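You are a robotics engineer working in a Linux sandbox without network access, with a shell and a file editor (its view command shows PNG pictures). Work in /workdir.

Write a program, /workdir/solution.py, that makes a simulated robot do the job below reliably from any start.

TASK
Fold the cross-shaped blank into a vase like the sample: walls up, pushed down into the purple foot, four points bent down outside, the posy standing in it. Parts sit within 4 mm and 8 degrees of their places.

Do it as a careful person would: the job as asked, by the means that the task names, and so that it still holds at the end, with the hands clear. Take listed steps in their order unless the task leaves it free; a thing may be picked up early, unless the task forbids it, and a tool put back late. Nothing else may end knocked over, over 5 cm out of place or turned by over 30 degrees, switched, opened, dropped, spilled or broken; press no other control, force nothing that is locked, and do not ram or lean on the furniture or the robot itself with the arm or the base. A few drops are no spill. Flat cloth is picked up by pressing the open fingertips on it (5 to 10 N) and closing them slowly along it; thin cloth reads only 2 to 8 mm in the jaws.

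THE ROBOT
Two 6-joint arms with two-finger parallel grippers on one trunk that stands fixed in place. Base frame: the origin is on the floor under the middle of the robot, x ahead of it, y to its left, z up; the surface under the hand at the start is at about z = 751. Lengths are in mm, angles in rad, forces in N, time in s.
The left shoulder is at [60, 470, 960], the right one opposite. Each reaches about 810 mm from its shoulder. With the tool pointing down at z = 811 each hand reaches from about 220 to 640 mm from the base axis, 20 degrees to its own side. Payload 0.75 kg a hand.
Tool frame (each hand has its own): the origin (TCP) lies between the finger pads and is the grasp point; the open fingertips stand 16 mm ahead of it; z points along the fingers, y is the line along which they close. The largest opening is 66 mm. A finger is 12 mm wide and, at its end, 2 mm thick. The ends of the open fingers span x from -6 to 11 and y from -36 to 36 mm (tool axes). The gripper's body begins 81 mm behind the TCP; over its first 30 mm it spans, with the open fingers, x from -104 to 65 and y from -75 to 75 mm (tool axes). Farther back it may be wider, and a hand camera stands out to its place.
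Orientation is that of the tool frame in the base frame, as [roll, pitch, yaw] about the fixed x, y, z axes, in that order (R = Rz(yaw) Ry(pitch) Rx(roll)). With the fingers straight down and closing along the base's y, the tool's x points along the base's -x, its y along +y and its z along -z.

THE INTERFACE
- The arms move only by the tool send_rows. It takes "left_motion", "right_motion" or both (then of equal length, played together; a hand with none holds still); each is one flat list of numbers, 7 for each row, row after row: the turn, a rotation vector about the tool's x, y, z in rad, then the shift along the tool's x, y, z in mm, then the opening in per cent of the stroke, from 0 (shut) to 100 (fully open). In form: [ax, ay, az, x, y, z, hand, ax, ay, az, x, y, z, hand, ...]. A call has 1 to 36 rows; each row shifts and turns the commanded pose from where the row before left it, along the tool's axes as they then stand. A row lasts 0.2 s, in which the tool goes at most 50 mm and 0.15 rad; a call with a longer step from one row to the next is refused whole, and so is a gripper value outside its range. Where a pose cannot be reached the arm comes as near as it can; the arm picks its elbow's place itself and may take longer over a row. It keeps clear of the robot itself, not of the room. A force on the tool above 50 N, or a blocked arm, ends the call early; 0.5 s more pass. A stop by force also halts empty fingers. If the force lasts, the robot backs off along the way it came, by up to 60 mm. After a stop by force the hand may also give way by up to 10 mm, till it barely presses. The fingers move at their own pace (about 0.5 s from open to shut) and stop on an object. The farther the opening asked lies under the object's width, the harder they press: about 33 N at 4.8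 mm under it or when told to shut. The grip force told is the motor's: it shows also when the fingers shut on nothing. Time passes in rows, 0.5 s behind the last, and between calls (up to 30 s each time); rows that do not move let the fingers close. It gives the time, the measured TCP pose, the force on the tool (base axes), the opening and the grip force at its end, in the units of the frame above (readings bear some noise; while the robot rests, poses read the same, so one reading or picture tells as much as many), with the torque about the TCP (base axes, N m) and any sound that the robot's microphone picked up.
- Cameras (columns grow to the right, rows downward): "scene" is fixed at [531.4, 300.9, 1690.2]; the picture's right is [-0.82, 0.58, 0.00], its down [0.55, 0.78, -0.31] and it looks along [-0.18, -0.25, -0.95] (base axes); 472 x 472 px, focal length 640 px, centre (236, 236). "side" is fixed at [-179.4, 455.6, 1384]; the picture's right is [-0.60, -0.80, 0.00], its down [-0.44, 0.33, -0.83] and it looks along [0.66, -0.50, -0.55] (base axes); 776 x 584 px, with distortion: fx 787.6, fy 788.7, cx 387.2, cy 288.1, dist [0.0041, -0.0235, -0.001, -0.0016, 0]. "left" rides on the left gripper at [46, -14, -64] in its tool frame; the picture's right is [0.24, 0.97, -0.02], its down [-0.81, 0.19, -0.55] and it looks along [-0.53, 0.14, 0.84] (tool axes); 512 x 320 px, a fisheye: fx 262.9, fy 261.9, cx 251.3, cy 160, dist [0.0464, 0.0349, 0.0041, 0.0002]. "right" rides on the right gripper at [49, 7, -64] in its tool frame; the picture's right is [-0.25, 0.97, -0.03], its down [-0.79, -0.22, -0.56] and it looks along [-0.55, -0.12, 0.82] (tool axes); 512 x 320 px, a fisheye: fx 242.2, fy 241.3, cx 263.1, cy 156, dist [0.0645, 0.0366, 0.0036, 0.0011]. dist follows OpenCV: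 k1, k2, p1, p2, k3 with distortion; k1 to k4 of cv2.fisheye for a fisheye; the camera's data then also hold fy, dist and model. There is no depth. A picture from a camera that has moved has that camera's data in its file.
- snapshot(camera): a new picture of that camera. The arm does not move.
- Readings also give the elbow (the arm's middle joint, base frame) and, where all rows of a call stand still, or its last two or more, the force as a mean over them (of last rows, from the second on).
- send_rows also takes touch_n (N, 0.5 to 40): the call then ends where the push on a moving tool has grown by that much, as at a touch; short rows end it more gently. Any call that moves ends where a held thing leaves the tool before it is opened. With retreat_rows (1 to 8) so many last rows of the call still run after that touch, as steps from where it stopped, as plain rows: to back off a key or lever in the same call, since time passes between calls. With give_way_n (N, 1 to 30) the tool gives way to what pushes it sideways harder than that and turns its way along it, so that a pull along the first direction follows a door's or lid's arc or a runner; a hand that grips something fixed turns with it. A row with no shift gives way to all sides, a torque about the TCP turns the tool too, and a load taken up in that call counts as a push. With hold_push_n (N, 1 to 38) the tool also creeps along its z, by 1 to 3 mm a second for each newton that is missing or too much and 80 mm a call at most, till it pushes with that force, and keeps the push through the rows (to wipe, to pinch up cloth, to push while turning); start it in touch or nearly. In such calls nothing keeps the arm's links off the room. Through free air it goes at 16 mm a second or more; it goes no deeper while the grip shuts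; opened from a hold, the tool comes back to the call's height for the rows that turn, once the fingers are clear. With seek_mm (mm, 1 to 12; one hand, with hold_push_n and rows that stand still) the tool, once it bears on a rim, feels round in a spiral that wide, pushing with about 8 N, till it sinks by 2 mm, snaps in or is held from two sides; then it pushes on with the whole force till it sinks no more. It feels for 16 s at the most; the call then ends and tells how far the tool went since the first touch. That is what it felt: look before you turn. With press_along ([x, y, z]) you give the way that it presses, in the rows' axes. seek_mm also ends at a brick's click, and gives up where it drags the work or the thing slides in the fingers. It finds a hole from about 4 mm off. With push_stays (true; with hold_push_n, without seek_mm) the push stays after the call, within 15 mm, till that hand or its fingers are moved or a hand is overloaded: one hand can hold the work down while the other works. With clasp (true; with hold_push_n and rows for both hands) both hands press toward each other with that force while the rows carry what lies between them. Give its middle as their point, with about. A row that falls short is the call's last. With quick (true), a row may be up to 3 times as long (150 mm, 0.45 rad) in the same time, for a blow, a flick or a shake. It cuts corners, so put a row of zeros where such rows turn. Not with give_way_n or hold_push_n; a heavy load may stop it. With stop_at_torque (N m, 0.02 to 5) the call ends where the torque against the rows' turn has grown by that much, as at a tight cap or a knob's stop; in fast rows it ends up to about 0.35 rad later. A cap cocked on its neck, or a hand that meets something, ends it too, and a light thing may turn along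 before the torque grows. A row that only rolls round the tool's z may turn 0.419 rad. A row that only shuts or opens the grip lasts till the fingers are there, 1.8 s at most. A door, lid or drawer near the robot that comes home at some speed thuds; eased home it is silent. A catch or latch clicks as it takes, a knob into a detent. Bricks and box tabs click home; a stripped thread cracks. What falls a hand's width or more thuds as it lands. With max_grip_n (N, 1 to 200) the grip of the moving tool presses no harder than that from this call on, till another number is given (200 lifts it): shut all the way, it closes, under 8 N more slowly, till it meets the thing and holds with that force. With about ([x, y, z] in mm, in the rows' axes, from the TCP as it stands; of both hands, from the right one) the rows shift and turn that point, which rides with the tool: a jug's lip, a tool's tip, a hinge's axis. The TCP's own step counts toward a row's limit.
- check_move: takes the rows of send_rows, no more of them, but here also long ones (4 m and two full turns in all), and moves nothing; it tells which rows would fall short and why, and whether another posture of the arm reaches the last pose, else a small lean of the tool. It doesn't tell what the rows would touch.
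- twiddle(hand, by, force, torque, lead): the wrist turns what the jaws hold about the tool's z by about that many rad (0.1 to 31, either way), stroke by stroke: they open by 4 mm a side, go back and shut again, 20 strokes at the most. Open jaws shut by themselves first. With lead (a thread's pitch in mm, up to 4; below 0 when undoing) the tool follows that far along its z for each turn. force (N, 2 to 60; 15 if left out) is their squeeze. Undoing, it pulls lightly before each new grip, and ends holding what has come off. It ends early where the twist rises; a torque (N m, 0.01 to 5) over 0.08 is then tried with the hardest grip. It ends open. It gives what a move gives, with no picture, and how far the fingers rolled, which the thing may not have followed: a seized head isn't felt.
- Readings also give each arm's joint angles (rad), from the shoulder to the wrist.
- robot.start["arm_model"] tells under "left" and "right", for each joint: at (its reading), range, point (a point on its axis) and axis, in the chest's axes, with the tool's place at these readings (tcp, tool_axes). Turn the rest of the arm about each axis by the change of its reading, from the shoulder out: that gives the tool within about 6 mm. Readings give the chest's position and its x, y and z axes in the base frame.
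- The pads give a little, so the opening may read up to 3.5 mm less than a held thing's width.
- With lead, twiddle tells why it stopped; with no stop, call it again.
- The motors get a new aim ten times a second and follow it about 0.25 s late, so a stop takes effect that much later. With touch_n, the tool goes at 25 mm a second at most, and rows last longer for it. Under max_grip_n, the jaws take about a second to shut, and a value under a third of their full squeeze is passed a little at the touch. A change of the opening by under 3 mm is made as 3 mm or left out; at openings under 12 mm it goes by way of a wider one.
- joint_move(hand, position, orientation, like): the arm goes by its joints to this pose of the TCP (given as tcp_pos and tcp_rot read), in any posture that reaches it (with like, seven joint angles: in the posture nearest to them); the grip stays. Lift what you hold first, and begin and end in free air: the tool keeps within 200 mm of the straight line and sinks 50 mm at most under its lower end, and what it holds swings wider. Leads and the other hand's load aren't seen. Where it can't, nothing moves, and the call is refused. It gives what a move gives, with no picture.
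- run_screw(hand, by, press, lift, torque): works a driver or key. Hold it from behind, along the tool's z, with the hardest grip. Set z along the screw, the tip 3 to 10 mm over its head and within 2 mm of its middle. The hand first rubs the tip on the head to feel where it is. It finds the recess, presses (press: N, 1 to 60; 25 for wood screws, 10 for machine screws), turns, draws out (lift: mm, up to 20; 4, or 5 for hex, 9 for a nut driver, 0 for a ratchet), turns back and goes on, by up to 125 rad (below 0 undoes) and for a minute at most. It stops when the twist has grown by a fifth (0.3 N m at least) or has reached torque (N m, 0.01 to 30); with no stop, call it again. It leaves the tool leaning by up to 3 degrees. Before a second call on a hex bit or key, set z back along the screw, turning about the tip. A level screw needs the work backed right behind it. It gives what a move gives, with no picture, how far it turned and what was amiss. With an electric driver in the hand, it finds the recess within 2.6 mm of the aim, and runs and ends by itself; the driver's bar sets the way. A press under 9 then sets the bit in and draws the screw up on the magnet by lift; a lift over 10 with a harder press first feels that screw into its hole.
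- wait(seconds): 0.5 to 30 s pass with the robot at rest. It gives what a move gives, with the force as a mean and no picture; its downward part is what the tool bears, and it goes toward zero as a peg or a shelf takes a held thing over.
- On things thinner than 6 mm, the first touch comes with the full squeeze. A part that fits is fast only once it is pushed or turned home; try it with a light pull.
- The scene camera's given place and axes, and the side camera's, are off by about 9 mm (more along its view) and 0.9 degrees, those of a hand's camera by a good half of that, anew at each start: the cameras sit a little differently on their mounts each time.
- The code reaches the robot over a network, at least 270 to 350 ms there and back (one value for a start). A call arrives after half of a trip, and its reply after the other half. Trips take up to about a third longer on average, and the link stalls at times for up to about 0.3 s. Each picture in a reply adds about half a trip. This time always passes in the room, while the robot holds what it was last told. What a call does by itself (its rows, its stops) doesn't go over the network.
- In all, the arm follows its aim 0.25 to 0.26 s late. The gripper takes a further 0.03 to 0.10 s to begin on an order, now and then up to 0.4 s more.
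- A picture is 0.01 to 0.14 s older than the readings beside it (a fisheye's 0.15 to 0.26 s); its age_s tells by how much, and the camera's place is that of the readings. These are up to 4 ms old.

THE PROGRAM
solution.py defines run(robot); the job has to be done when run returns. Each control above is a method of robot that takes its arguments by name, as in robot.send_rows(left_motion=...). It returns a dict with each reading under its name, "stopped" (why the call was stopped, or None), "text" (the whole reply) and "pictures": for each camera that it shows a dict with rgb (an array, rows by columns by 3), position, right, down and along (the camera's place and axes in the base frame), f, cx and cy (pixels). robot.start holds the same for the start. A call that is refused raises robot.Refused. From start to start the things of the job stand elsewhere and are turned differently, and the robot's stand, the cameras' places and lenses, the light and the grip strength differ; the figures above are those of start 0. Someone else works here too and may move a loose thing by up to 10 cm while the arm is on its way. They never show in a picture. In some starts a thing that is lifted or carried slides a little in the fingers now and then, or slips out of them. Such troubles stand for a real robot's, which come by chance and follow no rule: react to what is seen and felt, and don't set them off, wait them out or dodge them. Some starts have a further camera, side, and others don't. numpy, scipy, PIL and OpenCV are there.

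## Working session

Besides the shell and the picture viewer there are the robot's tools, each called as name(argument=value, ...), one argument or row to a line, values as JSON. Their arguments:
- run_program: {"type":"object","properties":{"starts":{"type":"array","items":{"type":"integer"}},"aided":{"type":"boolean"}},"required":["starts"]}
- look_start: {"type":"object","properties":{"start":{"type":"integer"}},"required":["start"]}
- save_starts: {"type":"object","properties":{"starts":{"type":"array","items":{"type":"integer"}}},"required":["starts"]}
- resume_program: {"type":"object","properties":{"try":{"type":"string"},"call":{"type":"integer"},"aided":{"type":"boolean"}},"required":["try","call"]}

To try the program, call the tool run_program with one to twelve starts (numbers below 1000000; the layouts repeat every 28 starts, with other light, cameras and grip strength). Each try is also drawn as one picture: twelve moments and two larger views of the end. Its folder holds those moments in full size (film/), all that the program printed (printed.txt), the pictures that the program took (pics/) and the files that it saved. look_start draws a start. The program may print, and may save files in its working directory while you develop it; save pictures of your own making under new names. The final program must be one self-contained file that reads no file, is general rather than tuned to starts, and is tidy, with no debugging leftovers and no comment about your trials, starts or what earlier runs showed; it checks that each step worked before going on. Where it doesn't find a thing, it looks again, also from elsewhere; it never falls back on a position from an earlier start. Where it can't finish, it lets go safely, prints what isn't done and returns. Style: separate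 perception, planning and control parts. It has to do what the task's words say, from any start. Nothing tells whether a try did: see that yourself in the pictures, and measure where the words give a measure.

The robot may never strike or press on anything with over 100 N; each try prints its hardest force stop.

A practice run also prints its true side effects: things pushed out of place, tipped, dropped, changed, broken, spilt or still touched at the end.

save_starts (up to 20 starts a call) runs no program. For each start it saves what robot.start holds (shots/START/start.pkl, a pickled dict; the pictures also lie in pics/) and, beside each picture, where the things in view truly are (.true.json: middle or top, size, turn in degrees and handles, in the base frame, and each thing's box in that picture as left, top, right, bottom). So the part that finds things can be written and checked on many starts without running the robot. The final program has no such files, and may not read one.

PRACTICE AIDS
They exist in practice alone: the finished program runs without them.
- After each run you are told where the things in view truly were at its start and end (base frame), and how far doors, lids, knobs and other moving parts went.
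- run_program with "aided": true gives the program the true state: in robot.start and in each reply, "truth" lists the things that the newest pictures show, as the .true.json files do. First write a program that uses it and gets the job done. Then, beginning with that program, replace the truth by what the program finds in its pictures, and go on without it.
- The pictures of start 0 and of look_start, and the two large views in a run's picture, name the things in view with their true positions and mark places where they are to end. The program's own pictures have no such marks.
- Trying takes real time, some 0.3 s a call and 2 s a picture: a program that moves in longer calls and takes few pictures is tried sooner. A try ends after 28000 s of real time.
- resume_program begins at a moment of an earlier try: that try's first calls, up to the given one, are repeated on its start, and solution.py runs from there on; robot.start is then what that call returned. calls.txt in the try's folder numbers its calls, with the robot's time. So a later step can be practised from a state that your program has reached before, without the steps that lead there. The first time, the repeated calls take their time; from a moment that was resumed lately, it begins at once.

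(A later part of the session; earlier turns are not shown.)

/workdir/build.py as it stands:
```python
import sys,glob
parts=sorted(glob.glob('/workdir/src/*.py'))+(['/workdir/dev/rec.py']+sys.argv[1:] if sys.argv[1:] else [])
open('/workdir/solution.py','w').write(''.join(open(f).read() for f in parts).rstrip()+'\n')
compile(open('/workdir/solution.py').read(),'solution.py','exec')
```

run_program(
  starts=[910004,889017,889023,889024,889026,889002],
  aided=true,
)

```text
start 910004: the program ran to its end; ended at 918 s after 374 calls; force stops 0; side effects: none; picture: runs/056_start910004/film.png
truly, at the start (base frame, mm): purple vase foot middle [468.0, -91.0, 778.0], turned 127.0 degrees; blossom vase blank middle [386.0, 90.0, 790.0], turned 93.0 degrees; paper posy middle [322.0, -152.0, 846.0], turned -130.0 degrees; blossom vase blank back point middle [275.0, 85.0, 790.0], turned to -0.0 degrees (shut -122.0, open 0.0); blossom vase blank back wall middle [323.0, 87.0, 790.0], turned to -0.1 degrees (shut 90.0, open 0.0); sample vase middle [409.0, -308.0, 857.0], turned -94.0 degrees; blossom vase blank left wall middle [390.0, 28.0, 790.0], turned to -0.2 degrees (shut 90.0, open 0.0); blossom vase blank left point middle [392.0, -20.0, 790.0], turned to -0.0 degrees (shut -122.0, open 0.0); blossom vase blank right wall middle [383.0, 153.0, 790.0], turned to -0.2 degrees (shut 90.0, open 0.0); blossom vase blank front wall middle [449.0, 94.0, 790.0], turned to -0.1 degrees (shut 90.0, open 0.0); blossom vase blank right point middle [381.0, 201.0, 790.0], turned to -0.0 degrees (shut -122.0, open 0.0); folding board middle [373.0, -60.0, 771.0], turned -94.0 degrees; blossom vase blank front point middle [497.0, 96.0, 790.0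], turned to -0.0 degrees (shut -122.0, open 0.0); crumpled green paper ball middle [554.0, 95.0, 765.0], turned -128.0 degrees; lilac blossom paper middle [635.0, -195.0, 753.0], its own corners [[673.0, -121.0, 752.0], [669.0, -271.0, 752.0], [669.0, -271.0, 752.0], [673.0, -121.0, 752.0]], 51% lying open
truly, at the end (base frame, mm): purple vase foot middle [432.0, -89.0, 778.0], turned 111.0 degrees; blossom vase blank middle [432.0, -90.0, 764.0], turned 21.0 degrees; paper posy middle [430.0, -83.0, 851.0], turned -158.0 degrees; sample vase middle [409.0, -307.0, 857.0], turned -94.0 degrees; wooden plaque middle [495.0, -628.0, 754.0], turned -141.0 degrees; bone folder middle [605.0, -483.0, 755.0], turned -34.0 degrees; blossom vase blank front point middle [446.0, -125.0, 836.0], turned to -107.4 degrees (shut -122.0, open 0.0); blossom vase blank left point middle [394.0, -104.0, 835.0], turned to -107.5 degrees (shut -122.0, open 0.0); green origami paper middle [602.0, 471.0, 752.0], its own corners [[536.0, 554.0, 755.0], [519.0, 405.0, 752.0], [668.0, 388.0, 755.0], [685.0, 537.0, 752.0]], 100% lying open
truly, parts that move: blossom vase blank back point turns from -122 (shut) to 0 (open) degrees: -0 at the start, -178 to -0 on the way, -107.4 at the end; blossom vase blank back wall turns from 90 (shut) to 0 (open) degrees: -0.1 at the start, -0.6 to 104.4 on the way, 87.9 at the end; blossom vase blank left wall turns from 90 (shut) to 0 (open) degrees: -0.2 at the start, -0.5 to 103.5 on the way, 87.4 at the end; blossom vase blank left point turns from -122 (shut) to 0 (open) degrees: -0 at the start, -178 to -0 on the way, -107.5 at the end; blossom vase blank right wall turns from 90 (shut) to 0 (open) degrees: -0.2 at the start, -0.2 to 100.4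 on the way, 89.8 at the end; blossom vase blank front wall turns from 90 (shut) to 0 (open) degrees: -0.1 at the start, -0.6 to 104.6 on the way, 89.3 at the end; blossom vase blank right point turns from -122 (shut) to 0 (open) degrees: -0 at the start, -178 to -0 on the way, -107.5 at the end; blossom vase blank front point turns from -122 (shut) to 0 (open) degrees: -0 at the start, -178 to -0 on the way, -107.4 at the end
The vase is finished.

start 889017: the program ran to its end; ended at 931 s after 358 calls; force stops 0; side effects: none; picture: runs/056_start889017/film.png
truly, at the start (base frame, mm): purple vase foot middle [460.0, -121.0, 782.0], turned 33.0 degrees; blossom vase blank middle [388.0, 140.0, 794.0], turned 105.0 degrees; paper posy middle [303.0, -178.0, 850.0], turned -158.0 degrees; blossom vase blank back point middle [281.0, 111.0, 794.0], turned to -0.0 degrees (shut -122.0, open 0.0); blossom vase blank back wall middle [327.0, 123.0, 794.0], turned to -0.1 degrees (shut 90.0, open 0.0); sample vase middle [404.0, -257.0, 861.0], turned -95.0 degrees; blossom vase blank left wall middle [405.0, 80.0, 794.0], turned to -0.2 degrees (shut 90.0, open 0.0); blossom vase blank right wall middle [371.0, 201.0, 794.0], turned to -0.2 degrees (shut 90.0, open 0.0); blossom vase blank left point middle [418.0, 33.0, 794.0], turned to -0.0 degrees (shut -122.0, open 0.0); blossom vase blank right point middle [358.0, 247.0, 794.0], turned to -0.0 degrees (shut -122.0, open 0.0); blossom vase blank front wall middle [449.0, 157.0, 794.0], turned to -0.1 degrees (shut 90.0, open 0.0); folding board middle [371.0, -8.0, 775.0], turned -95.0 degrees; blossom vase blank front point middle [495.0, 170.0, 794.0], turned to -0.0 degrees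 (shut -122.0, open 0.0); bone folder middle [591.0, -290.0, 758.0], turned -9.0 degrees
truly, at the end (base frame, mm): purple vase foot middle [334.0, -12.0, 782.0], turned 18.0 degrees; blossom vase blank middle [334.0, -13.0, 768.0], turned 18.0 degrees; paper posy middle [333.0, -5.0, 855.0], turned -165.0 degrees; sample vase middle [404.0, -257.0, 861.0], turned -95.0 degrees; wooden plaque middle [496.0, -516.0, 758.0], turned -85.0 degrees; wooden plaque middle [491.0, -647.0, 758.0], turned -81.0 degrees; crumpled green paper ball middle [538.0, 334.0, 769.0], turned -97.0 degrees; red origami paper middle [598.0, 437.0, 756.0], its own corners [[521.0, 510.0, 756.0], [525.0, 360.0, 759.0], [675.0, 364.0, 756.0], [671.0, 514.0, 759.0]], 100% lying open
truly, parts that move: blossom vase blank back point turns from -122 (shut) to 0 (open) degrees: -0 at the start, -178 to -0 on the way, -107.4 at the end; blossom vase blank back wall turns from 90 (shut) to 0 (open) degrees: -0.1 at the start, -0.7 to 104.1 on the way, 87.7 at the end; blossom vase blank left wall turns from 90 (shut) to 0 (open) degrees: -0.2 at the start, -1.2 to 101 on the way, 87.6 at the end; blossom vase blank right wall turns from 90 (shut) to 0 (open) degrees: -0.2 at the start, -0.2 to 104.6 on the way, 89.6 at the end; blossom vase blank left point turns from -122 (shut) to 0 (open) degrees: -0 at the start, -178 to -0 on the way, -107.6 at the end; blossom vase blank right point turns from -122 (shut) to 0 (open) degrees: -0 at the start, -178 to -0 on the way, -107.5 at the end; blossom vase blank front wall turns from 90 (shut) to 0 (open) degrees: -0.1 at the start, -0.5 to 101.7 on the way, 89.5 at the end; blossom vase blank front point turns from -122 (shut) to 0 (open) degrees: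 -0 at the start, -178 to -0 on the way, -107.4 at the end
The vase is finished.

start 889023: the program ran to its end; ended at 957 s after 387 calls; force stops 0; side effects: none; picture: runs/056_start889023/film.png
truly, at the start (base frame, mm): purple vase foot middle [422.0, -34.0, 767.0], turned 35.0 degrees; blossom vase blank middle [338.0, 170.0, 779.0], turned -96.0 degrees; paper posy middle [338.0, -126.0, 835.0], turned -60.0 degrees; blossom vase blank right wall middle [332.0, 108.0, 779.0], turned to -0.1 degrees (shut 90.0, open 0.0); blossom vase blank right point middle [327.0, 60.0, 779.0], turned to -0.0 degrees (shut -122.0, open 0.0); blossom vase blank back wall middle [401.0, 164.0, 779.0], turned to -0.1 degrees (shut 90.0, open 0.0); blossom vase blank front wall middle [276.0, 177.0, 779.0], turned to -0.1 degrees (shut 90.0, open 0.0); blossom vase blank back point middle [449.0, 159.0, 779.0], turned to -0.0 degrees (shut -122.0, open 0.0); blossom vase blank left wall middle [345.0, 233.0, 779.0], turned to -0.2 degrees (shut 90.0, open 0.0); blossom vase blank front point middle [228.0, 182.0, 779.0], turned to -0.0 degrees (shut -122.0, open 0.0); folding board middle [357.0, 18.0, 760.0], turned -82.0 degrees; sample vase middle [441.0, -218.0, 846.0], turned -82.0 degrees; blossom vase blank left point middle [350.0, 281.0, 779.0], turned to -0.0 degrees (shut -122.0, open 0.0); crumpled green paper ball middle [487.0, 325.0, 754.0], turned -75.0 degrees; red paper vase middle [639.0, 202.0, 763.0], turned -37.0 degrees; bone folder middle [560.0, -278.0, 744.0], turned -152.0 degrees
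truly, at the end (base frame, mm): purple vase foot middle [384.0, 49.0, 767.0], turned 19.0 degrees; blossom vase blank middle [384.0, 49.0, 753.0], turned 19.0 degrees; paper posy middle [379.0, 45.0, 840.0], turned -74.0 degrees; crumpled green paper ball middle [487.0, 325.0, 754.0], turned -75.0 degrees; sample vase middle [441.0, -218.0, 846.0], turned -82.0 degrees; red origami paper middle [536.0, 449.0, 741.0], its own corners [[450.0, 511.0, 741.0], [475.0, 363.0, 744.0], [623.0, 387.0, 741.0], [598.0, 535.0, 744.0]], 100% lying open; wooden plaque middle [563.0, -562.0, 743.0], turned -67.0 degrees; green origami paper middle [522.0, 653.0, 741.0], its own corners [[446.0, 728.0, 744.0], [447.0, 578.0, 741.0], [597.0, 579.0, 744.0], [596.0, 729.0, 741.0]], 100% lying open
truly, parts that move: blossom vase blank right wall turns from 90 (shut) to 0 (open) degrees: -0.1 at the start, -0.7 to 104 on the way, 88.6 at the end; blossom vase blank right point turns from -122 (shut) to 0 (open) degrees: -0 at the start, -178 to -0 on the way, -107.5 at the end; blossom vase blank back wall turns from 90 (shut) to 0 (open) degrees: -0.1 at the start, -1.3 to 104.2 on the way, 89 at the end; blossom vase blank front wall turns from 90 (shut) to 0 (open) degrees: -0.1 at the start, -0.1 to 104.6 on the way, 88.3 at the end; blossom vase blank back point turns from -122 (shut) to 0 (open) degrees: -0 at the start, -178 to -0 on the way, -107.4 at the end; blossom vase blank left wall turns from 90 (shut) to 0 (open) degrees: -0.2 at the start, -0.6 to 103.6 on the way, 88.6 at the end; blossom vase blank front point turns from -122 (shut) to 0 (open) degrees: -0 at the start, -178 to -0 on the way, -107.4 at the end; blossom vase blank left point turns from -122 (shut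) to 0 (open) degrees: -0 at the start, -178 to -0 on the way, -107.5 at the end
The vase is finished.

start 889024: the program ran to its end; ended at 928 s after 373 calls; force stops 0; side effects: none; picture: runs/056_start889024/film.png
truly, at the start (base frame, mm): purple vase foot middle [334.0, -35.0, 767.0], turned 145.0 degrees; blossom vase blank middle [333.0, 141.0, 779.0], turned 111.0 degrees; paper posy middle [337.0, -160.0, 834.0], turned -151.0 degrees; blossom vase blank right wall middle [311.0, 200.0, 779.0], turned to -0.2 degrees (shut 90.0, open 0.0); blossom vase blank back wall middle [275.0, 118.0, 779.0], turned to -0.1 degrees (shut 90.0, open 0.0); blossom vase blank front wall middle [392.0, 163.0, 779.0], turned to -0.1 degrees (shut 90.0, open 0.0); blossom vase blank left wall middle [356.0, 82.0, 779.0], turned to -0.2 degrees (shut 90.0, open 0.0); blossom vase blank right point middle [294.0, 245.0, 779.0], turned to -0.0 degrees (shut -122.0, open 0.0); blossom vase blank back point middle [230.0, 101.0, 779.0], turned to -0.0 degrees (shut -122.0, open 0.0); blossom vase blank front point middle [437.0, 180.0, 779.0], turned to -0.0 degrees (shut -122.0, open 0.0); blossom vase blank left point middle [373.0, 37.0, 779.0], turned to -0.0 degrees (shut -122.0, open 0.0); sample vase middle [438.0, -243.0, 846.0], turned -82.0 degrees; folding board middle [352.0, -8.0, 759.0], turned -82.0 degrees; bone folder middle [536.0, -328.0, 744.0], turned 177.0 degrees; cotton swab middle [607.0, 151.0, 780.0], turned -108.0 degrees; cotton swab middle [610.0, 151.0, 780.0], turned 10.0 degrees
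truly, at the end (base frame, mm): purple vase foot middle [332.0, -42.0, 767.0], turned 130.0 degrees; blossom vase blank middle [332.0, -42.0, 753.0], turned -140.0 degrees; paper posy middle [328.0, -36.0, 840.0], turned -142.0 degrees; sample vase middle [439.0, -250.0, 846.0], turned -82.0 degrees; wooden plaque middle [525.0, -446.0, 742.0], turned -79.0 degrees; red origami paper middle [534.0, 426.0, 741.0], its own corners [[449.0, 490.0, 741.0], [471.0, 342.0, 744.0], [619.0, 363.0, 741.0], [598.0, 511.0, 744.0]], 100% lying open; crumpled green paper ball middle [527.0, 317.0, 753.0], turned -108.0 degrees; green origami paper middle [524.0, 631.0, 741.0], its own corners [[451.0, 707.0, 744.0], [448.0, 557.0, 741.0], [598.0, 555.0, 744.0], [601.0, 705.0, 741.0]], 100% lying open; bone folder middle [536.0, -328.0, 744.0], turned 177.0 degrees
truly, parts that move: blossom vase blank right wall turns from 90 (shut) to 0 (open) degrees: -0.2 at the start, -0.7 to 107.9 on the way, 89 at the end; blossom vase blank back wall turns from 90 (shut) to 0 (open) degrees: -0.1 at the start, -0.1 to 106.3 on the way, 88.7 at the end; blossom vase blank front wall turns from 90 (shut) to 0 (open) degrees: -0.1 at the start, -0.3 to 106.7 on the way, 88.6 at the end; blossom vase blank left wall turns from 90 (shut) to 0 (open) degrees: -0.2 at the start, -0.4 to 108 on the way, 88.3 at the end; blossom vase blank right point turns from -122 (shut) to 0 (open) degrees: -0 at the start, -178 to -0 on the way, -107.5 at the end; blossom vase blank back point turns from -122 (shut) to 0 (open) degrees: -0 at the start, -178 to -0 on the way, -107.4 at the end; blossom vase blank front point turns from -122 (shut) to 0 (open) degrees: -0 at the start, -178 to -0 on the way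, -107.3 at the end; blossom vase blank left point turns from -122 (shut) to 0 (open) degrees: -0 at the start, -178 to -0 on the way, -107.4 at the end
The vase is finished.

start 889026: the program ran to its end; ended at 925 s after 380 calls; force stops 0; side effects: none; picture: runs/056_start889026/film.png
truly, at the start (base frame, mm): purple vase foot middle [435.0, -39.0, 782.0], turned 176.0 degrees; blossom vase blank middle [361.0, 165.0, 794.0], turned 96.0 degrees; paper posy middle [335.0, -152.0, 849.0], turned 8.0 degrees; blossom vase blank left wall middle [367.0, 102.0, 794.0], turned to -0.2 degrees (shut 90.0, open 0.0); blossom vase blank back wall middle [298.0, 158.0, 794.0], turned to -0.1 degrees (shut 90.0, open 0.0); blossom vase blank left point middle [373.0, 54.0, 794.0], turned to -0.0 degrees (shut -122.0, open 0.0); blossom vase blank back point middle [250.0, 153.0, 794.0], turned to -0.0 degrees (shut -122.0, open 0.0); blossom vase blank front wall middle [423.0, 171.0, 794.0], turned to -0.1 degrees (shut 90.0, open 0.0); blossom vase blank right wall middle [354.0, 227.0, 794.0], turned to -0.2 degrees (shut 90.0, open 0.0); sample vase middle [430.0, -228.0, 861.0], turned -88.0 degrees; blossom vase blank front point middle [471.0, 177.0, 794.0], turned to -0.0 degrees (shut -122.0, open 0.0); folding board middle [369.0, 15.0, 774.0], turned -88.0 degrees; blossom vase blank right point middle [349.0, 275.0, 794.0], turned to -0.0 degrees (shut -122.0, open 0.0); crumpled green paper ball middle [546.0, 235.0, 769.0], turned -132.0 degrees; cotton swab middle [611.0, 96.0, 795.0], turned -37.0 degrees; cotton swab middle [609.0, 100.0, 791.0], turned -62.0 degrees
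truly, at the end (base frame, mm): purple vase foot middle [308.0, 1.0, 782.0], turned 162.0 degrees; paper posy middle [307.0, -6.0, 855.0], turned -16.0 degrees; wooden plaque middle [509.0, -487.0, 757.0], turned -77.0 degrees; sample vase middle [430.0, -228.0, 861.0], turned -88.0 degrees; red origami paper middle [569.0, 373.0, 756.0], its own corners [[487.0, 441.0, 756.0], [501.0, 292.0, 759.0], [650.0, 305.0, 756.0], [636.0, 454.0, 759.0]], 100% lying open; bone folder middle [558.0, -338.0, 759.0], turned -153.0 degrees; wooden plaque middle [514.0, -692.0, 757.0], turned -102.0 degrees
truly, parts that move: blossom vase blank left wall turns from 90 (shut) to 0 (open) degrees: -0.2 at the start, -1.1 to 105.4 on the way, 88.7 at the end; blossom vase blank back wall turns from 90 (shut) to 0 (open) degrees: -0.1 at the start, -0.7 to 106.1 on the way, 88.8 at the end; blossom vase blank left point turns from -122 (shut) to 0 (open) degrees: -0 at the start, -178 to -0 on the way, -107.5 at the end; blossom vase blank back point turns from -122 (shut) to 0 (open) degrees: -0 at the start, -178 to -0 on the way, -107.4 at the end; blossom vase blank front wall turns from 90 (shut) to 0 (open) degrees: -0.1 at the start, -1.1 to 107.7 on the way, 88.5 at the end; blossom vase blank right wall turns from 90 (shut) to 0 (open) degrees: -0.2 at the start, -0.9 to 103.2 on the way, 88.6 at the end; blossom vase blank front point turns from -122 (shut) to 0 (open) degrees: -0 at the start, -178 to -0 on the way, -107.4 at the end; blossom vase blank right point turns from -122 (shut) to 0 (open) degrees: -0 at the start, -178 to -0 on the way, -107.4 at the end
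The vase is finished.

start 889002: the program ran to its end; ended at 1086 s after 449 calls; force stops 0; side effects: none; picture: runs/056_start889002/film.png
truly, at the start (base frame, mm): purple vase foot middle [499.0, -54.0, 786.0], turned 78.0 degrees; blossom vase blank middle [534.0, 181.0, 798.0], turned 67.0 degrees; paper posy middle [487.0, -196.0, 854.0], turned 1.0 degrees; blossom vase blank back point middle [432.0, 224.0, 798.0], turned to -0.0 degrees (shut -122.0, open 0.0); blossom vase blank back wall middle [476.0, 206.0, 798.0], turned to -0.1 degrees (shut 90.0, open 0.0); blossom vase blank left point middle [492.0, 79.0, 798.0], turned to -0.0 degrees (shut -122.0, open 0.0); blossom vase blank left wall middle [510.0, 123.0, 798.0], turned to -0.1 degrees (shut 90.0, open 0.0); blossom vase blank right wall middle [559.0, 240.0, 798.0], turned to -0.2 degrees (shut 90.0, open 0.0); blossom vase blank front wall middle [593.0, 157.0, 798.0], turned to -0.1 degrees (shut 90.0, open 0.0); folding board middle [542.0, 29.0, 779.0], turned -86.0 degrees; blossom vase blank right point middle [577.0, 284.0, 798.0], turned to -0.0 degrees (shut -122.0, open 0.0); blossom vase blank front point middle [637.0, 139.0, 798.0], turned to -0.0 degrees (shut -122.0, open 0.0)
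truly, at the end (base frame, mm): purple vase foot middle [462.0, 273.0, 786.0], turned 105.0 degrees; blossom vase blank middle [462.0, 273.0, 772.0], turned -75.0 degrees; paper posy middle [460.0, 267.0, 859.0], turned 0.0 degrees; blossom vase blank left point middle [452.0, 312.0, 843.0], turned to -107.5 degrees (shut -122.0, open 0.0); blossom vase blank front point middle [423.0, 262.0, 843.0], turned to -107.3 degrees (shut -122.0, open 0.0); blossom vase blank left wall middle [455.0, 299.0, 809.0], turned to 87.5 degrees (shut 90.0, open 0.0); blossom vase blank back point middle [499.0, 282.0, 843.0], turned to -107.4 degrees (shut -122.0, open 0.0); blossom vase blank front wall middle [436.0, 266.0, 809.0], turned to 87.6 degrees (shut 90.0, open 0.0); blossom vase blank right point middle [472.0, 236.0, 843.0], turned to -107.4 degrees (shut -122.0, open 0.0); blossom vase blank back wall middle [488.0, 279.0, 809.0], turned to 89.6 degrees (shut 90.0, open 0.0); blossom vase blank right wall middle [469.0, 247.0, 809.0], turned to 89.7 degrees (shut 90.0, open 0.0)
truly, parts that move: blossom vase blank back point turns from -122 (shut) to 0 (open) degrees: -0 at the start, -178 to 0.1 on the way, -107.4 at the end; blossom vase blank back wall turns from 90 (shut) to 0 (open) degrees: -0.1 at the start, -0.1 to 109 on the way, 89.6 at the end; blossom vase blank left point turns from -122 (shut) to 0 (open) degrees: -0 at the start, -178 to -0 on the way, -107.5 at the end; blossom vase blank left wall turns from 90 (shut) to 0 (open) degrees: -0.1 at the start, -1.6 to 107 on the way, 87.5 at the end; blossom vase blank right wall turns from 90 (shut) to 0 (open) degrees: -0.2 at the start, -0.3 to 115.6 on the way, 89.7 at the end; blossom vase blank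 front wall turns from 90 (shut) to 0 (open) degrees: -0.1 at the start, -1 to 108.2 on the way, 87.6 at the end; blossom vase blank right point turns from -122 (shut) to 0 (open) degrees: -0 at the start, -178 to -0 on the way, -107.4 at the end; blossom vase blank front point turns from -122 (shut) to 0 (open) degrees: -0 at the start, -178 to -0 on the way, -107.3 at the end
The vase is finished.
```

```bash
cd /workdir; for r in runs/056_*; do echo $r; grep -c "" $r/notes.txt; grep "SETBACK\|LOST\|MOVED\|sunk" $r/notes.txt | cut -c1-140; done; python build.py; python -m pyflakes solution.py 2>&1 | head; grep -n "open(\|pickle\|truth\|import " solution.py; cat src/00_head.py src/10_arm.py
```

```text
runs/056_start889002
75
[311] sunk [-2.5, -0.0, 1.3]
runs/056_start889017
67
[222] sunk [-2.0, -3.9, -0.1]
runs/056_start889023
71
[260] sunk [-0.7, 2.0, 2.4]
runs/056_start889024
74
[215] MOVED posy [317.7, -207.3, 748.1] y-147 t0.2 ERR [1.0, 7.8, 0.1] y1 T0
[242] sunk [-0.8, -2.1, 1.8]
runs/056_start889026
67
[229] sunk [-2.6, -5.0, 0.1]
runs/056_start910004
71
[241] sunk [-0.5, -1.4, 0.5]
python3.13: No module named pyflakes
6:import contextlib
7:import itertools
8:from collections import namedtuple
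10:import cv2
11:import numpy as np
12:from scipy.spatial import ConvexHull
"""Fold a cross-shaped card blank into a vase in its purple foot and stand the posy in it.

Parts: geometry, arm model, perception, control, planning, and the job's steps.
Lengths are in mm and angles in rad; a pose is a pair (position, rotation matrix).
"""
import contextlib
import itertools
from collections import namedtuple

import cv2
import numpy as np
from scipy.spatial import ConvexHull

# ======================================================================================
# Geometry
# ======================================================================================

DEG = np.pi / 180
QUARTER = np.pi / 2
UP = np.array([0.0, 0.0, 1.0])
ORIGIN = (np.zeros(3), np.eye(3))


class Setback(Exception):
    """A step did not work out."""


class Slip(Setback):
    """A held thing has left the fingers."""


def rot_x(a):
    c, s = np.cos(a), np.sin(a)
    return np.array([[1, 0, 0], [0, c, -s], [0, s, c]])


def rot_y(a):
    c, s = np.cos(a), np.sin(a)
    return np.array([[c, 0, s], [0, 1, 0], [-s, 0, c]])


def rot_z(a):
    c, s = np.cos(a), np.sin(a)
    return np.array([[c, -s, 0], [s, c, 0], [0, 0, 1]])


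def turn(vector):
    """Rotation matrix of a rotation vector."""
    return cv2.Rodrigues(np.array(vector, float))[0]


def turn_vector(rot):
    """Rotation vector of a rotation matrix."""
    skew = np.array([rot[2, 1] - rot[1, 2], rot[0, 2] - rot[2, 0], rot[1, 0] - rot[0, 1]]) / 2
    sine, cosine = np.linalg.norm(skew), (np.trace(rot) - 1) / 2
    if sine < 1e-7:
        return skew if cosine > 0 else cv2.Rodrigues(np.array(rot))[0].ravel()
    return skew * np.arctan2(sine, cosine) / sine


def roll_pitch_yaw(rot):
    return np.arctan2([rot[2, 1], -rot[2, 0], rot[1, 0]], [rot[2, 2], np.hypot(*rot[2, 1:]), rot[0, 0]]).tolist()


def length(v):
    return np.linalg.norm(v, axis=-1)


def apart(a, b):
    """Level distance between points."""
    return length((a - b)[..., :2])


def unit(v):
    v = np.asarray(v, float)
    return v / np.maximum(length(v), 1e-9)[..., None]


def heading(angle):
    """Level unit vector at a bearing."""
    return np.array([np.cos(angle), np.sin(angle), 0.0])


def bearing(v):
    return np.arctan2(v[1], v[0])


def wrap(angle, period=2 * np.pi):
    return (angle + period / 2) % period - period / 2


def ramp(value, zero, one):
    """0 at `zero`, 1 at `one`, straight between and level beyond."""
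    return np.clip((value - zero) / (one - zero), 0, 1)


def place(pose, points):
    return np.asarray(points, float) @ pose[1].T + pose[0]


def unplace(pose, points):
    return (np.asarray(points, float) - pose[0]) @ pose[1]


def compose(a, b):
    return a[0] + a[1] @ b[0], a[1] @ b[1]


def invert(pose):
    return -pose[0] @ pose[1], pose[1].T


def nudged(pose, change):
    """The pose shifted and turned along its own axes by six small numbers."""
    return compose(pose, (change[:3], turn(change[3:])))


def blend(a, b, share):
    return a[0] + share * (b[0] - a[0]), a[1] @ turn(share * turn_vector(a[1].T @ b[1]))


def shifted(pose, shift):
    return pose[0] + shift, pose[1]


def backed(pose, distance):
    """A tool pose drawn back along its fingers."""
    return shifted(pose, -distance * pose[1][:, 2])


def pose_distance(a, b, lever=200.0):
    return max(length(a[0] - b[0]), lever * length(turn_vector(a[1].T @ b[1])))


def in_between(steps, spacing):
    """(pose, opening) steps, filled in so that none is longer than `spacing`."""
    filled = [steps[0]]
    for (a, gap_a), (b, gap_b) in zip(steps, steps[1:]):
        for share in np.linspace(0, 1, int(pose_distance(a, b) / spacing) + 2)[1:]:
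            filled.append((blend(a, b, share), gap_a + share * (gap_b - gap_a)))
    return filled


def tool_axes(pointing, closing):
    """Tool rotation with the fingers along `pointing` that close along `closing`."""
    z = unit(pointing)
    x = unit(np.cross(closing, z))
    return np.column_stack([x, np.cross(z, x), z])


def grid(*ranges):
    """All combinations of the given coordinates, one to a row."""
    return np.stack(np.meshgrid(*ranges, indexing="ij"), -1).reshape(-1, len(ranges)).astype(float)


def ring(radius, height, count=24):
    angles = np.arange(count) * 2 * np.pi / count
    return np.column_stack([radius * np.cos(angles), radius * np.sin(angles), np.full(count, height)])


def four_ways(points):
    """Points together with their copies at each quarter turn about the vertical."""
    return np.concatenate([np.asarray(points, float) @ rot_z(k * QUARTER).T for k in range(4)])


# ======================================================================================
# Arm model
# ======================================================================================

SIDES = ("left", "right")
SHOULDER = {"left": np.array([60.0, 470.0, 960.0]), "right": np.array([60.0, -470.0, 960.0])}
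JOINT_SIGNS = {"left": np.array([-1, 1, 1, -1, 1, -1]), "right": np.ones(6)}
JOINT_MIN = np.array([-1.35, -0.5, 0.62, -2.9, -1.72, -2.9])
JOINT_MAX = np.array([1.35, 1.14, 2.95, 2.9, 2.1, 2.9])
UPPER_ARM, UPPER_ARM_SKEW, FOREARM, HAND = 305.85, 0.196, 300.0, 199.8
FLANGE = np.array([[0.0, 0.0, 1.0], [0.0, 1.0, 0.0], [-1.0, 0.0, 0.0]])
STIFFNESS = np.array([43.0, 265.0, 227.0, 78.0, 37.0, 10.4]) * 1000
FULL_GAP = 66.0


def nearer_shoulder(point):
    return min(SHOULDER.values(), key=lambda shoulder: apart(shoulder, point))


def arm_links(side, q):
    """Elbow, wrist and tool rotation at the joint angles q."""
    base = rot_z(q[0])
    lean = q[1] + UPPER_ARM_SKEW
    elbow = SHOULDER[side] + base @ [UPPER_ARM * np.sin(lean), 0, UPPER_ARM * np.cos(lean)]
    forearm = base @ rot_y(q[1] + q[2] - QUARTER)
    rot = forearm @ rot_x(q[3]) @ rot_y(q[4]) @ rot_x(q[5]) @ FLANGE
    return elbow, elbow + FOREARM * forearm[:, 0], rot


def tool_pose(side, q):
    _, wrist, rot = arm_links(side, q)
    return wrist + HAND * rot[:, 2], rot


def within_reach(side, pose):
    """A tool pose, drawn so far toward the shoulder that the elbow stays bent."""
    wrist = backed(pose, HAND)[0] - SHOULDER[side]
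    return shifted(pose, -unit(wrist) * max(length(wrist) - (UPPER_ARM + FOREARM - 6), 0))


def both_postures(side, pose):
    """Joint angles of a tool pose, with the wrist bent one way and the other."""
    wrist = backed(pose, HAND)[0] - SHOULDER[side]
    span = np.clip(length(wrist), 50, UPPER_ARM + FOREARM - 0.01)
    at_shoulder = np.arccos((UPPER_ARM**2 + span**2 - FOREARM**2) / (2 * UPPER_ARM * span))
    at_elbow = np.arccos((UPPER_ARM**2 + FOREARM**2 - span**2) / (2 * UPPER_ARM * FOREARM))
    arm = [bearing(wrist),
           np.arctan2(length(wrist[:2]), wrist[2]) - at_shoulder - UPPER_ARM_SKEW,
           np.pi - at_elbow + UPPER_ARM_SKEW]
    m = (rot_z(arm[0]) @ rot_y(arm[1] + arm[2] - QUARTER)).T @ pose[1] @ FLANGE.T
    bend = np.arccos(np.clip(m[0, 0], -1, 1))
    return [np.array(arm + [np.arctan2(s * m[1, 0], -s * m[2, 0]), s * bend,
                            np.arctan2(s * m[0, 1], s * m[0, 2])]) for s in (1, -1)]


def joint_angles(side, pose, near=None):
    """Joint angles of a tool pose (of the two wrist postures the one nearer to `near`)."""
    postures = both_postures(side, pose)
    if near is None:
        return min(postures, key=lambda q: abs(q[3]))
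    postures = [near + wrap(q - near) for q in postures]
    return min(postures, key=lambda q: length(q - near))


def joint_give(side, q, force):
    """How far the joints' commands must lead for the tool to push with a force."""
    position = tool_pose(side, q)[0]
    levers = np.array([tool_pose(side, q + step)[0] - position for step in 1e-4 * np.eye(6)]) * 1e4
    return levers @ force / STIFFNESS


def joint_room(q):
    """Distance of a posture from the nearest joint limit; negative where it is out of reach."""
    return min((q - JOINT_MIN).min(), (JOINT_MAX - q).min())


# Cross-sections of one finger in the tool's axes: z, x from, x to, y from, y to (y from its pad).
FINGER_CUTS = np.array([[15.3, -1.15, 8.6, 0, 2.1], [-42, -21.8, 20.1, 5.8, 27],
                        [-48, -23, 22, 5.8, 36], [-60, -23, 22, 5.8, 39], [-81, -23, 22, 5.8, 34]])
FINGERTIP = np.array([3.7, 0.0, 15.5])


def finger_cut(cut, gap, sign, count=2):
    z, x0, x1, y0, y1 = cut
    return grid(np.linspace(x0, x1, count), sign * (gap / 2 + np.linspace(y0, y1, count)), [z])


def shell(low, high, step=16):
    """Points on the faces of a box."""
    points = grid(*(np.linspace(a, b, int((b - a) / step) + 2) for a, b in zip(low, high)))
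    return points[((points == low) | (points == high)).any(1)]


HAND_BODY = np.concatenate([shell([-33, -75, -105], [33, 75, -81]),
                            shell([36, -28, -81], [65, 28, -52]),
                            shell([-104, -25, -160], [-33, 25, -92], 22),
                            shell([-45, -35, -215], [40, 35, -105], 28)])
FINGER = np.concatenate([finger_cut(cut, 0, 1, 3)
                         for cut in [*np.linspace(*FINGER_CUTS[:2], 6), *FINGER_CUTS[2:]]])


def hand_points(gap):
    """Points on the hand, in the tool's axes."""
    finger = FINGER + [0, gap / 2, 0]
    return np.concatenate([HAND_BODY, finger, finger * [1, -1, 1]])


def link_points(side, q):
    """Points on the upper arm and the forearm."""
    elbow, wrist, _ = arm_links(side, q)
    links = [np.linspace(a, b, 10)[:, None] + ring(36, 0, 6) @ tool_axes(b - a, heading(q[0] + QUARTER)).T
             for a, b in ((SHOULDER[side], elbow), (elbow, wrist))]
    return np.reshape(links, (-1, 3))
```

```bash
cd /workdir; cat src/40_control.py src/50_plan.py
```

```text
# ======================================================================================
# Control
# ======================================================================================

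class Arm:
    """One arm. It takes true tool poses and makes up for reading errors and joint friction."""

    FRICTION = np.array([0.33, 0.58, 0.55, 0.15, 0.13, 0.3]) * DEG
    MAX_ROWS = 36

    def __init__(self, rig, side):
        self.rig, self.side = rig, side
        start = rig.robot.start
        self.command = read_pose(start, side)
        picture = start["pictures"].get(side) or rig.picture(side)
        self.camera = HandCamera(side, compose(invert(self.command), told_pose(picture)))
        self.opening = min(self.gap, FULL_GAP)
        # How far each joint's command must lead its reading to move it down (0) or up (1).
        self.lead = np.array([-self.FRICTION, self.FRICTION])
        self.give = np.zeros(6)

    @property
    def gap(self):
        return self.rig.reading[self.side + "_finger_gap"]

    def readings(self):
        coarse = np.delete(self.rig.reading[self.side + "_joint angles"], 2) * JOINT_SIGNS[self.side]
        if abs(coarse[4]) < 0.1:
            return coarse
        return joint_angles(self.side, read_pose(self.rig.reading, self.side), coarse)

    def joints(self):
        return self.readings() + self.camera.joint_error.value

    def pose(self):
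        return tool_pose(self.side, self.joints())

    def posture(self, pose, near=None):
        """The joint angles that bring the tool to a pose, or as near as it reaches."""
        return joint_angles(self.side, within_reach(self.side, pose), self.joints() if near is None else near)

    def strain(self):
        """Each joint's command less its reading."""
        readings = self.readings()
        return joint_angles(self.side, self.command, readings) - readings

    def send(self, commands, openings, **options):
        """Play motor poses as rows."""
        rows = []
        for command, opening in zip(commands, openings):
            shift, rot = compose(invert(self.command), command)
            pieces = int(max(length(shift) / 48, length(turn_vector(rot)) / 0.145)) + 1
            for left in range(pieces, 0, -1):
                step = blend(self.command, command, 1 / left)
                shift, rot = compose(invert(self.command), step)
                rows.append([*turn_vector(rot), *shift, np.clip(100 * opening / FULL_GAP, 0, 100)])
                self.command = step
            self.command, self.opening = command, opening
        for first in range(0, len(rows), self.MAX_ROWS):
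            motion = [float(x) for row in rows[first:first + self.MAX_ROWS] for x in row]
            self.heed(self.rig.call("send_rows", **{self.side + "_motion": motion}, **options))

    def heed(self, reply):
        """Raise a setback if a move has ended early."""
        if reply["stopped"] or "out of reach" in reply["text"]:
            self.command = read_pose(reply, self.side)
            why = reply["stopped"] or "out of reach"
            raise (Slip if "left the tool" in why else Setback)(f"the {self.side} arm stopped ({why})")

    def drive(self, postures, openings=None, learn=False, push=0.0):
        """Go through true postures, one to a row, with each command leading by the friction."""
        before = self.readings()
        wanted = np.array(postures) - self.camera.joint_error.value
        lead, turning_point = np.clip(self.strain() - self.give, *self.lead), before.copy()
        self.give = joint_give(self.side, postures[-1], -push * UP)
        way, run = np.zeros(6, int), np.zeros(6)
        commands = []
        for q in wanted:
            step = np.where(np.abs(q - turning_point) > 0.04 * DEG, q - turning_point, 0)
            moving = step != 0
            run = np.where(step * run < 0, step, run + step)
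            way[moving], turning_point[moving] = step[moving] > 0, q[moving]
            lead[moving] = self.lead[way, np.arange(6)][moving]
            if not commands:
                commands.append(tool_pose(self.side, before + lead + self.give))
            commands.append(tool_pose(self.side, turning_point + lead + self.give))
        openings = [self.opening] * len(wanted) if openings is None else list(openings)
        self.send(commands, [self.opening] + openings)
        if learn:
            short = np.clip(turning_point - self.readings(), -0.5 * DEG, 0.5 * DEG) * (run != 0)
            self.lead += 0.4 * short
            self.lead[way, np.arange(6)] += 0.45 * short
            band = np.clip((self.lead[1] - self.lead[0]) / 2, 0.4 * self.FRICTION, 1.8 * self.FRICTION)
            self.lead = self.lead.mean(0) + np.array([-band, band])

    def follow(self, steps, speed=60.0, learn=False):
        """Move straight through (pose, opening) steps, at `speed` mm a second, easing into the last."""
        poses, openings = zip(*in_between([(self.pose(), self.opening), *steps], 0.2 * speed))
        postures = [self.joints()]
        for pose in poses[1:]:
            postures.append(self.posture(pose, postures[-1]))
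            if joint_room(postures[-1]) < -0.16 or pose_distance(tool_pose(self.side, postures[-1]), pose) > 10:
                raise Setback(f"the way of the {self.side} arm leads out of its reach")
        self.drive(eased(postures), eased(openings), learn)

    def settle(self, pose, tolerance=0.8):
        """Correct the tool in free air until it is at the pose; as the joints stick and slip, ask ever less."""
        pose, lead = within_reach(self.side, pose), self.lead.copy()
        for slack in tolerance + 0.2 * np.arange(8):
            if pose_distance(self.pose(), pose, 60) < slack:
                return
            self.drive([self.posture(blend(self.pose(), pose, 0.6))], learn=True)
        if pose_distance(self.pose(), pose, 60) > 8:
            self.lead = lead
            raise Setback(f"the {self.side} hand is held up")

    def move(self, pose, speed=60.0, tolerance=0.8):
        self.follow([(pose, self.opening)], speed, learn=True)
        self.settle(pose, tolerance)

    def sink(self, pose, limit):
        """Go down toward a pose in short steps, pushing harder (up to `limit` N) where it is held up."""
        push = 0.0
        for _ in range(60):
            height = self.pose()[0][2]
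            if height < pose[0][2] + 0.5 or push > limit:
                break
            lower = shifted(pose, max(height - 2 - pose[0][2], 0) * UP)
            self.drive([self.posture(lower)], push=push)
            gone = height - self.pose()[0][2]
            push = push + 2.5 if gone < 1 else max(push - 1.5 * (gone > 3.5), 0)

    def back_off(self, distance):
        """Draw the tool back along its fingers, as well as the reach allows."""
        start, path = self.pose(), [self.joints()]
        for way in np.arange(10, distance + 1, 10):
            path.append(self.posture(backed(start, way), path[-1]))
        self.drive(eased(path))

    def swing(self, *postures):
        """Move by the joints through free air."""
        def leg(q):
            shift = length(tool_pose(self.side, q)[0] - tool_pose(self.side, path[-1])[0])
            rows = int(max(shift / 35, np.abs(q - path[-1]).max() / 0.13)) + 1
            return list(np.linspace(path[-1], q, rows + 1)[1:])

        path = [self.joints()]
        for goal in postures:
            if crossing := wrist_crossing(path[-1], goal):
                self.drive(eased(path + leg(crossing[0])))
                self.flip_wrist(crossing[1])
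                path = [self.joints()]
                path += leg(crossing[1])
            path += leg(goal)
        self.drive(eased(path))

    def flip_wrist(self, posture):
        """Pass through a straight wrist, where rows can fall short; if that is refused, nothing moves."""
        q = posture - self.camera.joint_error.value
        position, rot = tool_pose(self.side, q)
        like = np.insert(q * JOINT_SIGNS[self.side], 2, 0).tolist()
        try:
            reply = self.rig.call("joint_move", hand=self.side, position=position.tolist(),
                                  orientation=roll_pitch_yaw(rot), like=like)
        except Setback:
            return
        self.command = position, rot
        self.heed(reply)

    def grip(self, opening, force=None, rows=3):
        options = {} if force is None else {"max_grip_n": force}
        self.send([self.command] * rows, [opening] * rows, **options)

    def look(self):
        view = View(self.camera, self.rig.picture(self.side), self.readings(), self.gap)
        FINGERS.mask(view)
        return view


def wrist_crossing(a, b):
    """Waypoints that keep the rolling joints still while the wrist passes through straight."""
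    if a[4] * b[4] >= 0:
        return []
    straight, band = a[4] / (a[4] - b[4]), 0.25 / abs(a[4] - b[4])
    ends = [a + np.clip(straight + side * band, 0, 1) * (b - a) for side in (-1, 1)]
    for q in ends:
        q[3::2] = (a + straight * (b - a))[3::2]
    return ends


def eased(path):
    """A path without its first point, and with its last step spread over three rows."""
    last = path[-1] - path[-2]
    return list(path[1:-1]) + [path[-1] - share * last for share in (0.4, 0.1, 0.0)]


class Rig:
    """The robot with its arms and cameras."""

    def __init__(self, robot):
        self.robot, self.reading = robot, robot.start
        self.arms = {side: Arm(self, side) for side in SIDES}
        self.cameras = [FixedCamera(name) for name in ("scene", "side")
                        if name == "scene" or name in robot.start["pictures"]]

    def call(self, control, **arguments):
        try:
            self.reading = getattr(self.robot, control)(**arguments)
        except self.robot.Refused as refusal:
            raise Setback(f"{control} was refused: {refusal}") from refusal
        return self.reading

    def picture(self, name):
        return self.robot.snapshot(camera=name)["pictures"][name]

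    def overviews(self):
        """New views from the cameras in the room, with the arms marked in them."""
        views = [View(camera, self.picture(camera.name)) for camera in self.cameras]
        for view, arm in itertools.product(views, self.arms.values()):
            view.hide(place(arm.pose(), hand_points(arm.gap)), 13)
            view.hide(link_points(arm.side, arm.joints()), 27)
        return views


# ======================================================================================
# Planning: free space
# ======================================================================================

Obstacle = namedtuple("Obstacle", "distance margin", defaults=[25])


def block(pose, low, high):
    """Distance function of a box that spans from `low` to `high` in a pose's axes."""
    middle, half = np.add(low, high) / 2, np.subtract(high, low) / 2

    def distance(points):
        beyond = np.abs(unplace(pose, points) - middle) - half
        return length(np.maximum(beyond, 0)) + np.minimum(beyond.max(-1), 0)
    return distance


def column(pose, radius, low, high):
    """Distance function of a cylinder round a pose's z axis."""
    def distance(points):
        local = unplace(pose, points)
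        beyond = np.stack([length(local[..., :2]) - radius,
                           np.abs(local[..., 2] - (low + high) / 2) - (high - low) / 2], -1)
        return length(np.maximum(beyond, 0)) + np.minimum(beyond.max(-1), 0)
    return distance


TRUNK = Obstacle(block(ORIGIN, [-500, -900, 0], [160, 900, 870]))
ALL_THINGS = Obstacle(block(ORIGIN, [160, -900, 0], [900, 900, TABLE_HEIGHT + 225]))


def bulk(thing):
    """Distance functions of a thing's parts."""
    pose = thing.pose()
    if isinstance(thing, Card):
        return [block(compose(pose, frame), [*panel.min(0)[:2], -1], [*panel.max(0)[:2], 1])
                for frame, panel in zip(thing.frames(), thing.corners)]
    if isinstance(thing, Posy):
        return [column(pose, Posy.RADIUS, 0, 95), column(pose, 8, 0, Posy.HEIGHT),
                *(column((thing.world(flower), pose[1]), 19, -17, 15) for flower in Posy.FLOWERS)]
    if isinstance(thing, Sample):
        return [column(pose, 60, 0, 155), column(pose, 10, 0, Sample.HEIGHT)]
    return [column(pose, 43, 0, Foot.HEIGHT)]


def clutter(scene):
    """Distance function of the space beyond the board, where other things stand."""
    return block(scene.board.pose(), [Board.HALF[0] + 70, -900, -100], [900, 900, 110])


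def obstacles(scene, *but):
    """Distance functions of all that a hand must keep clear of."""
    def nearest(parts):
        return lambda points: np.min([part(points) for part in parts], axis=0)

    board, others = scene.board.pose(), clutter(scene)
    found = [TRUNK, Obstacle(block(board, [-900, -900, -100], [900, 900, -Board.THICKNESS]), 6),
             Obstacle(block(board, [*-Board.HALF, -100], [*Board.HALF, 0]), 6),
             Obstacle(column((scene.stand, board[1]), 1.3 * Board.STAND_HALF, -100, -2), 6),
             # The cluttered space is to be shunned, but is not forbidden.
             Obstacle(lambda points: np.maximum(20 + others(points) / 5, 8))]
    for thing in (*scene.loose, scene.sample):
        if not thing.position.any():
            found.append(Obstacle(block(board, [-150, -340, 0], [150, 340, Sample.HEIGHT])))
        elif thing not in but:
            found.append(Obstacle(nearest(bulk(thing))))
    return found


def clearances(hindrances, points):
    return np.array([obstacle.distance(points).min() for obstacle in hindrances])


def hand_axes(spin, lean=0.0, toward=0.0):
    """Fingers down with the camera's side at bearing `spin`, leaning to point `toward` a bearing."""
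    return turn(lean * heading(toward - QUARTER)) @ tool_axes(-UP, heading(spin - QUARTER))


def rest_posture(side):
    return joint_angles(side, (SHOULDER[side] + [230, 0, 110], hand_axes(np.pi)))


class Space:
    """The free space of one arm among obstacles."""

    def __init__(self, side, hindrances, gap=FULL_GAP):
        self.side, self.hindrances, self.gap = side, hindrances, gap

    def clearances(self, postures, gaps=None):
        """The least distance from each obstacle over some postures."""
        points = [link_points(self.side, q) for q in postures]
        points += [place(tool_pose(self.side, q), hand_points(gap))
                   for q, gap in zip(postures, gaps or itertools.repeat(self.gap))]
        return clearances(self.hindrances, np.concatenate(points))

    def postures(self, poses, first):
        """Joint angles along poses, or None where one is out of reach or the wrist would flip."""
        path = [first]
        for pose in poses:
            path.append(joint_angles(self.side, pose, path[-1]))
            if joint_room(path[-1]) < 0 or path[-1][4] * np.sign(first[4]) < 0.2:
                return None
        return path[1:]

    def raised(self, q):
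        """Postures ever higher above a posture, drawn back toward the shoulder where need be."""
        position, rot = tool_pose(self.side, q)
        path = []
        for rise in (50, 110, 180, 260):
            for back in (0, 25, 50, 90, 140):
                higher = joint_angles(self.side, (position + rise * UP - back * heading(q[0]), rot), q)
                higher[3:] = np.clip(higher, JOINT_MIN, JOINT_MAX)[3:]
                if joint_room(higher) >= 0:
                    path.append(higher)
                    break
        return path

    def route(self, start, goal):
        """The lowest way between two postures that keeps clear of the obstacles."""
        def leg(a, b):
            key = a.tobytes(), b.tobytes()
            if key not in known:
                known[key] = self.clearances(np.linspace(a, b, int(np.abs(b - a).max() / 0.05) + 2)).min()
            return known[key]

        known = {}
        ups, downs = self.raised(start), self.raised(goal)
        at_start, at_goal = (min(0.8 * self.clearances([q]).min() - 2, 25) for q in (start, goal))
        ways = []
        for i, j in sorted(itertools.product(range(len(ups) + 1), range(len(downs) + 1)), key=sum):
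            way = [start] + ups[:i] + downs[:j][::-1] + [goal]
            spare = min(leg(a, b) - min(at_start if n < max(i, 1) else 25, at_goal if n > i - (j == 0) else 25)
                        for n, (a, b) in enumerate(zip(way, way[1:])))
            if spare >= 0:
                return way[1:]
            ways.append((spare, way[1:]))
        spare, way = max(ways, key=lambda entry: entry[0])
        if spare < -12:
            raise Setback(f"the {self.side} arm finds no free way")
        return way


Plan = namedtuple("Plan", "side posture motion cost")


def best_plan(motions, hindrances):
    """Of some motions, the one that an arm does with the most room to spare, or None."""
    best, least = None, np.inf
    margins = np.array([obstacle.margin for obstacle in hindrances])
    for motion, side in itertools.product(sorted(motions, key=lambda motion: motion.cost), SIDES):
        space, steps = Space(side, hindrances), motion.steps()
        for first in both_postures(side, steps[0][0]):
            if motion.cost >= least or not space.postures([pose for pose, _ in steps], first):
                continue
            poses, gaps = zip(*in_between(steps, 35))
            path = space.postures(poses, first)
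            if not path:
                continue
            cost = (motion.cost + ramp(min(map(joint_room, path)), 0.3, 0) ** 2
                    + ramp(min(abs(q[4]) for q in path), 0.55, 0.2) ** 2)
            if cost < least:
                spare = space.clearances(path, gaps)
                cost += 3 * (ramp(spare, margins, 0) ** 2).sum()
                if cost < least and spare.min() > 2:
                    best, least = Plan(side, path[0], motion, cost), cost
    return best


def viewpoints(arm, hindrances, target, distances):
    """Free postures from which the hand's camera sees a point just above the fingertips."""
    eye, rot = arm.camera.mount()
    sight, space, found = rot @ unit([0, -0.12, 1]), Space(arm.side, hindrances), []
    leans = [(0, 0)] + [(lean * DEG, toward * DEG) for lean in (25, 50) for toward in range(0, 360, 45)]
    for distance, spin, lean in itertools.product(distances, np.arange(0, 360, 30) * DEG, leans):
        axes = hand_axes(spin, *lean)
        q = joint_angles(arm.side, (target - axes @ (eye + distance * sight), axes))
        if joint_room(q) > 0 and q[4] > 0.4 and (axes @ sight)[2] < -0.5 and space.clearances([q]).min() > 25:
            found.append(q)
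    return found


def best_viewpoint(arm, scene, thing, earlier):
    """A posture near the present one that shows a thing freely, and from another side than earlier views."""
    target = thing.world(thing.MIDDLE)
    screens = [part for other in (scene.posy, scene.sample) for part in bulk(other)
               if length((other.position - target)[:2]) > 40]

    def eye(q):
        return compose(tool_pose(arm.side, q), arm.camera.mount())[0]

    def sameness(q):
        return max((unit(eye(q) - target) @ unit(view.pose()[0] - target) for view in earlier), default=0)

    def cost(q):
        line = np.linspace(target, eye(q), 10)
        return (np.abs(q - arm.joints()).max() + 4 * abs(unit(eye(q) - target)[2] - 0.75)
                + 3 * max((ramp(screen(line).min(), 45, 0) for screen in screens), default=0)
                + 4 * ramp(sameness(q), 0.55, 1))

    for distance in thing.VIEW_DISTANCE * np.array([1, 1.35]):
        if fresh := [q for q in viewpoints(arm, obstacles(scene), target, (distance,)) if sameness(q) < 0.95]:
            return min(fresh, key=cost)
    return None


def most_varied(postures, count):
    """A few postures far from each other, in the order of a short tour from a middling one."""
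    if not postures:
        return []
    weights = np.array([2, 2, 2, 1, 1.3, 0.6])
    postures = np.array(postures)
    chosen = [postures[length((postures - np.median(postures, axis=0)) * weights).argmin()]]
    while len(chosen) < min(count, len(postures)):
        chosen.append(postures[np.min([length((postures - q) * weights) for q in chosen], 0).argmax()])
    tour = [chosen.pop(0)]
    while chosen:
        tour.append(chosen.pop(int(np.argmin([np.abs(q - tour[-1]).max() for q in chosen]))))
    return tour
```

```bash
cd /workdir; python build.py; cp solution.py final_d.py; python - <<'E'
import ast,re,collections
s=open('solution.py').read();t=ast.parse(s)
words=collections.Counter(re.findall(r'[A-Za-z_]\w*',s))
defs=[n.name for n in ast.walk(t) if isinstance(n,(ast.FunctionDef,ast.ClassDef))]+[n.id for n in ast.walk(t) if isinstance(n,ast.Name) and isinstance(n.ctx,ast.Store)]+[n.attr for n in ast.walk(t) if isinstance(n,ast.Attribute) and isinstance(n.ctx,ast.Store)]
print('used once:',sorted({d for d in defs if words[d]<2}))
print([l for l in s.splitlines() if 'print(' in l]); print(len(s.splitlines()))
E
tail -12 solution.py; ls runs | tail -3
```

```text
used once: ['__doc__']
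['            print(f"Setback: {setback}.")', '    print("Not done: " + "; ".join(missing) + "." if missing else "The vase is finished.")']
2411
            setbacks_in_a_row += 1
            with contextlib.suppress(Setback):
                worker.withdraw()


def run(robot):
    worker = Worker(robot)
    work(worker)
    with contextlib.suppress(Setback):
        worker.park()
    missing = [stage.result for stage in STAGES if not (worker.calibrated and stage.done(worker.scene))]
    print("Not done: " + "; ".join(missing) + "." if missing else "The vase is finished.")
056_start889024
056_start889026
056_start910004
```

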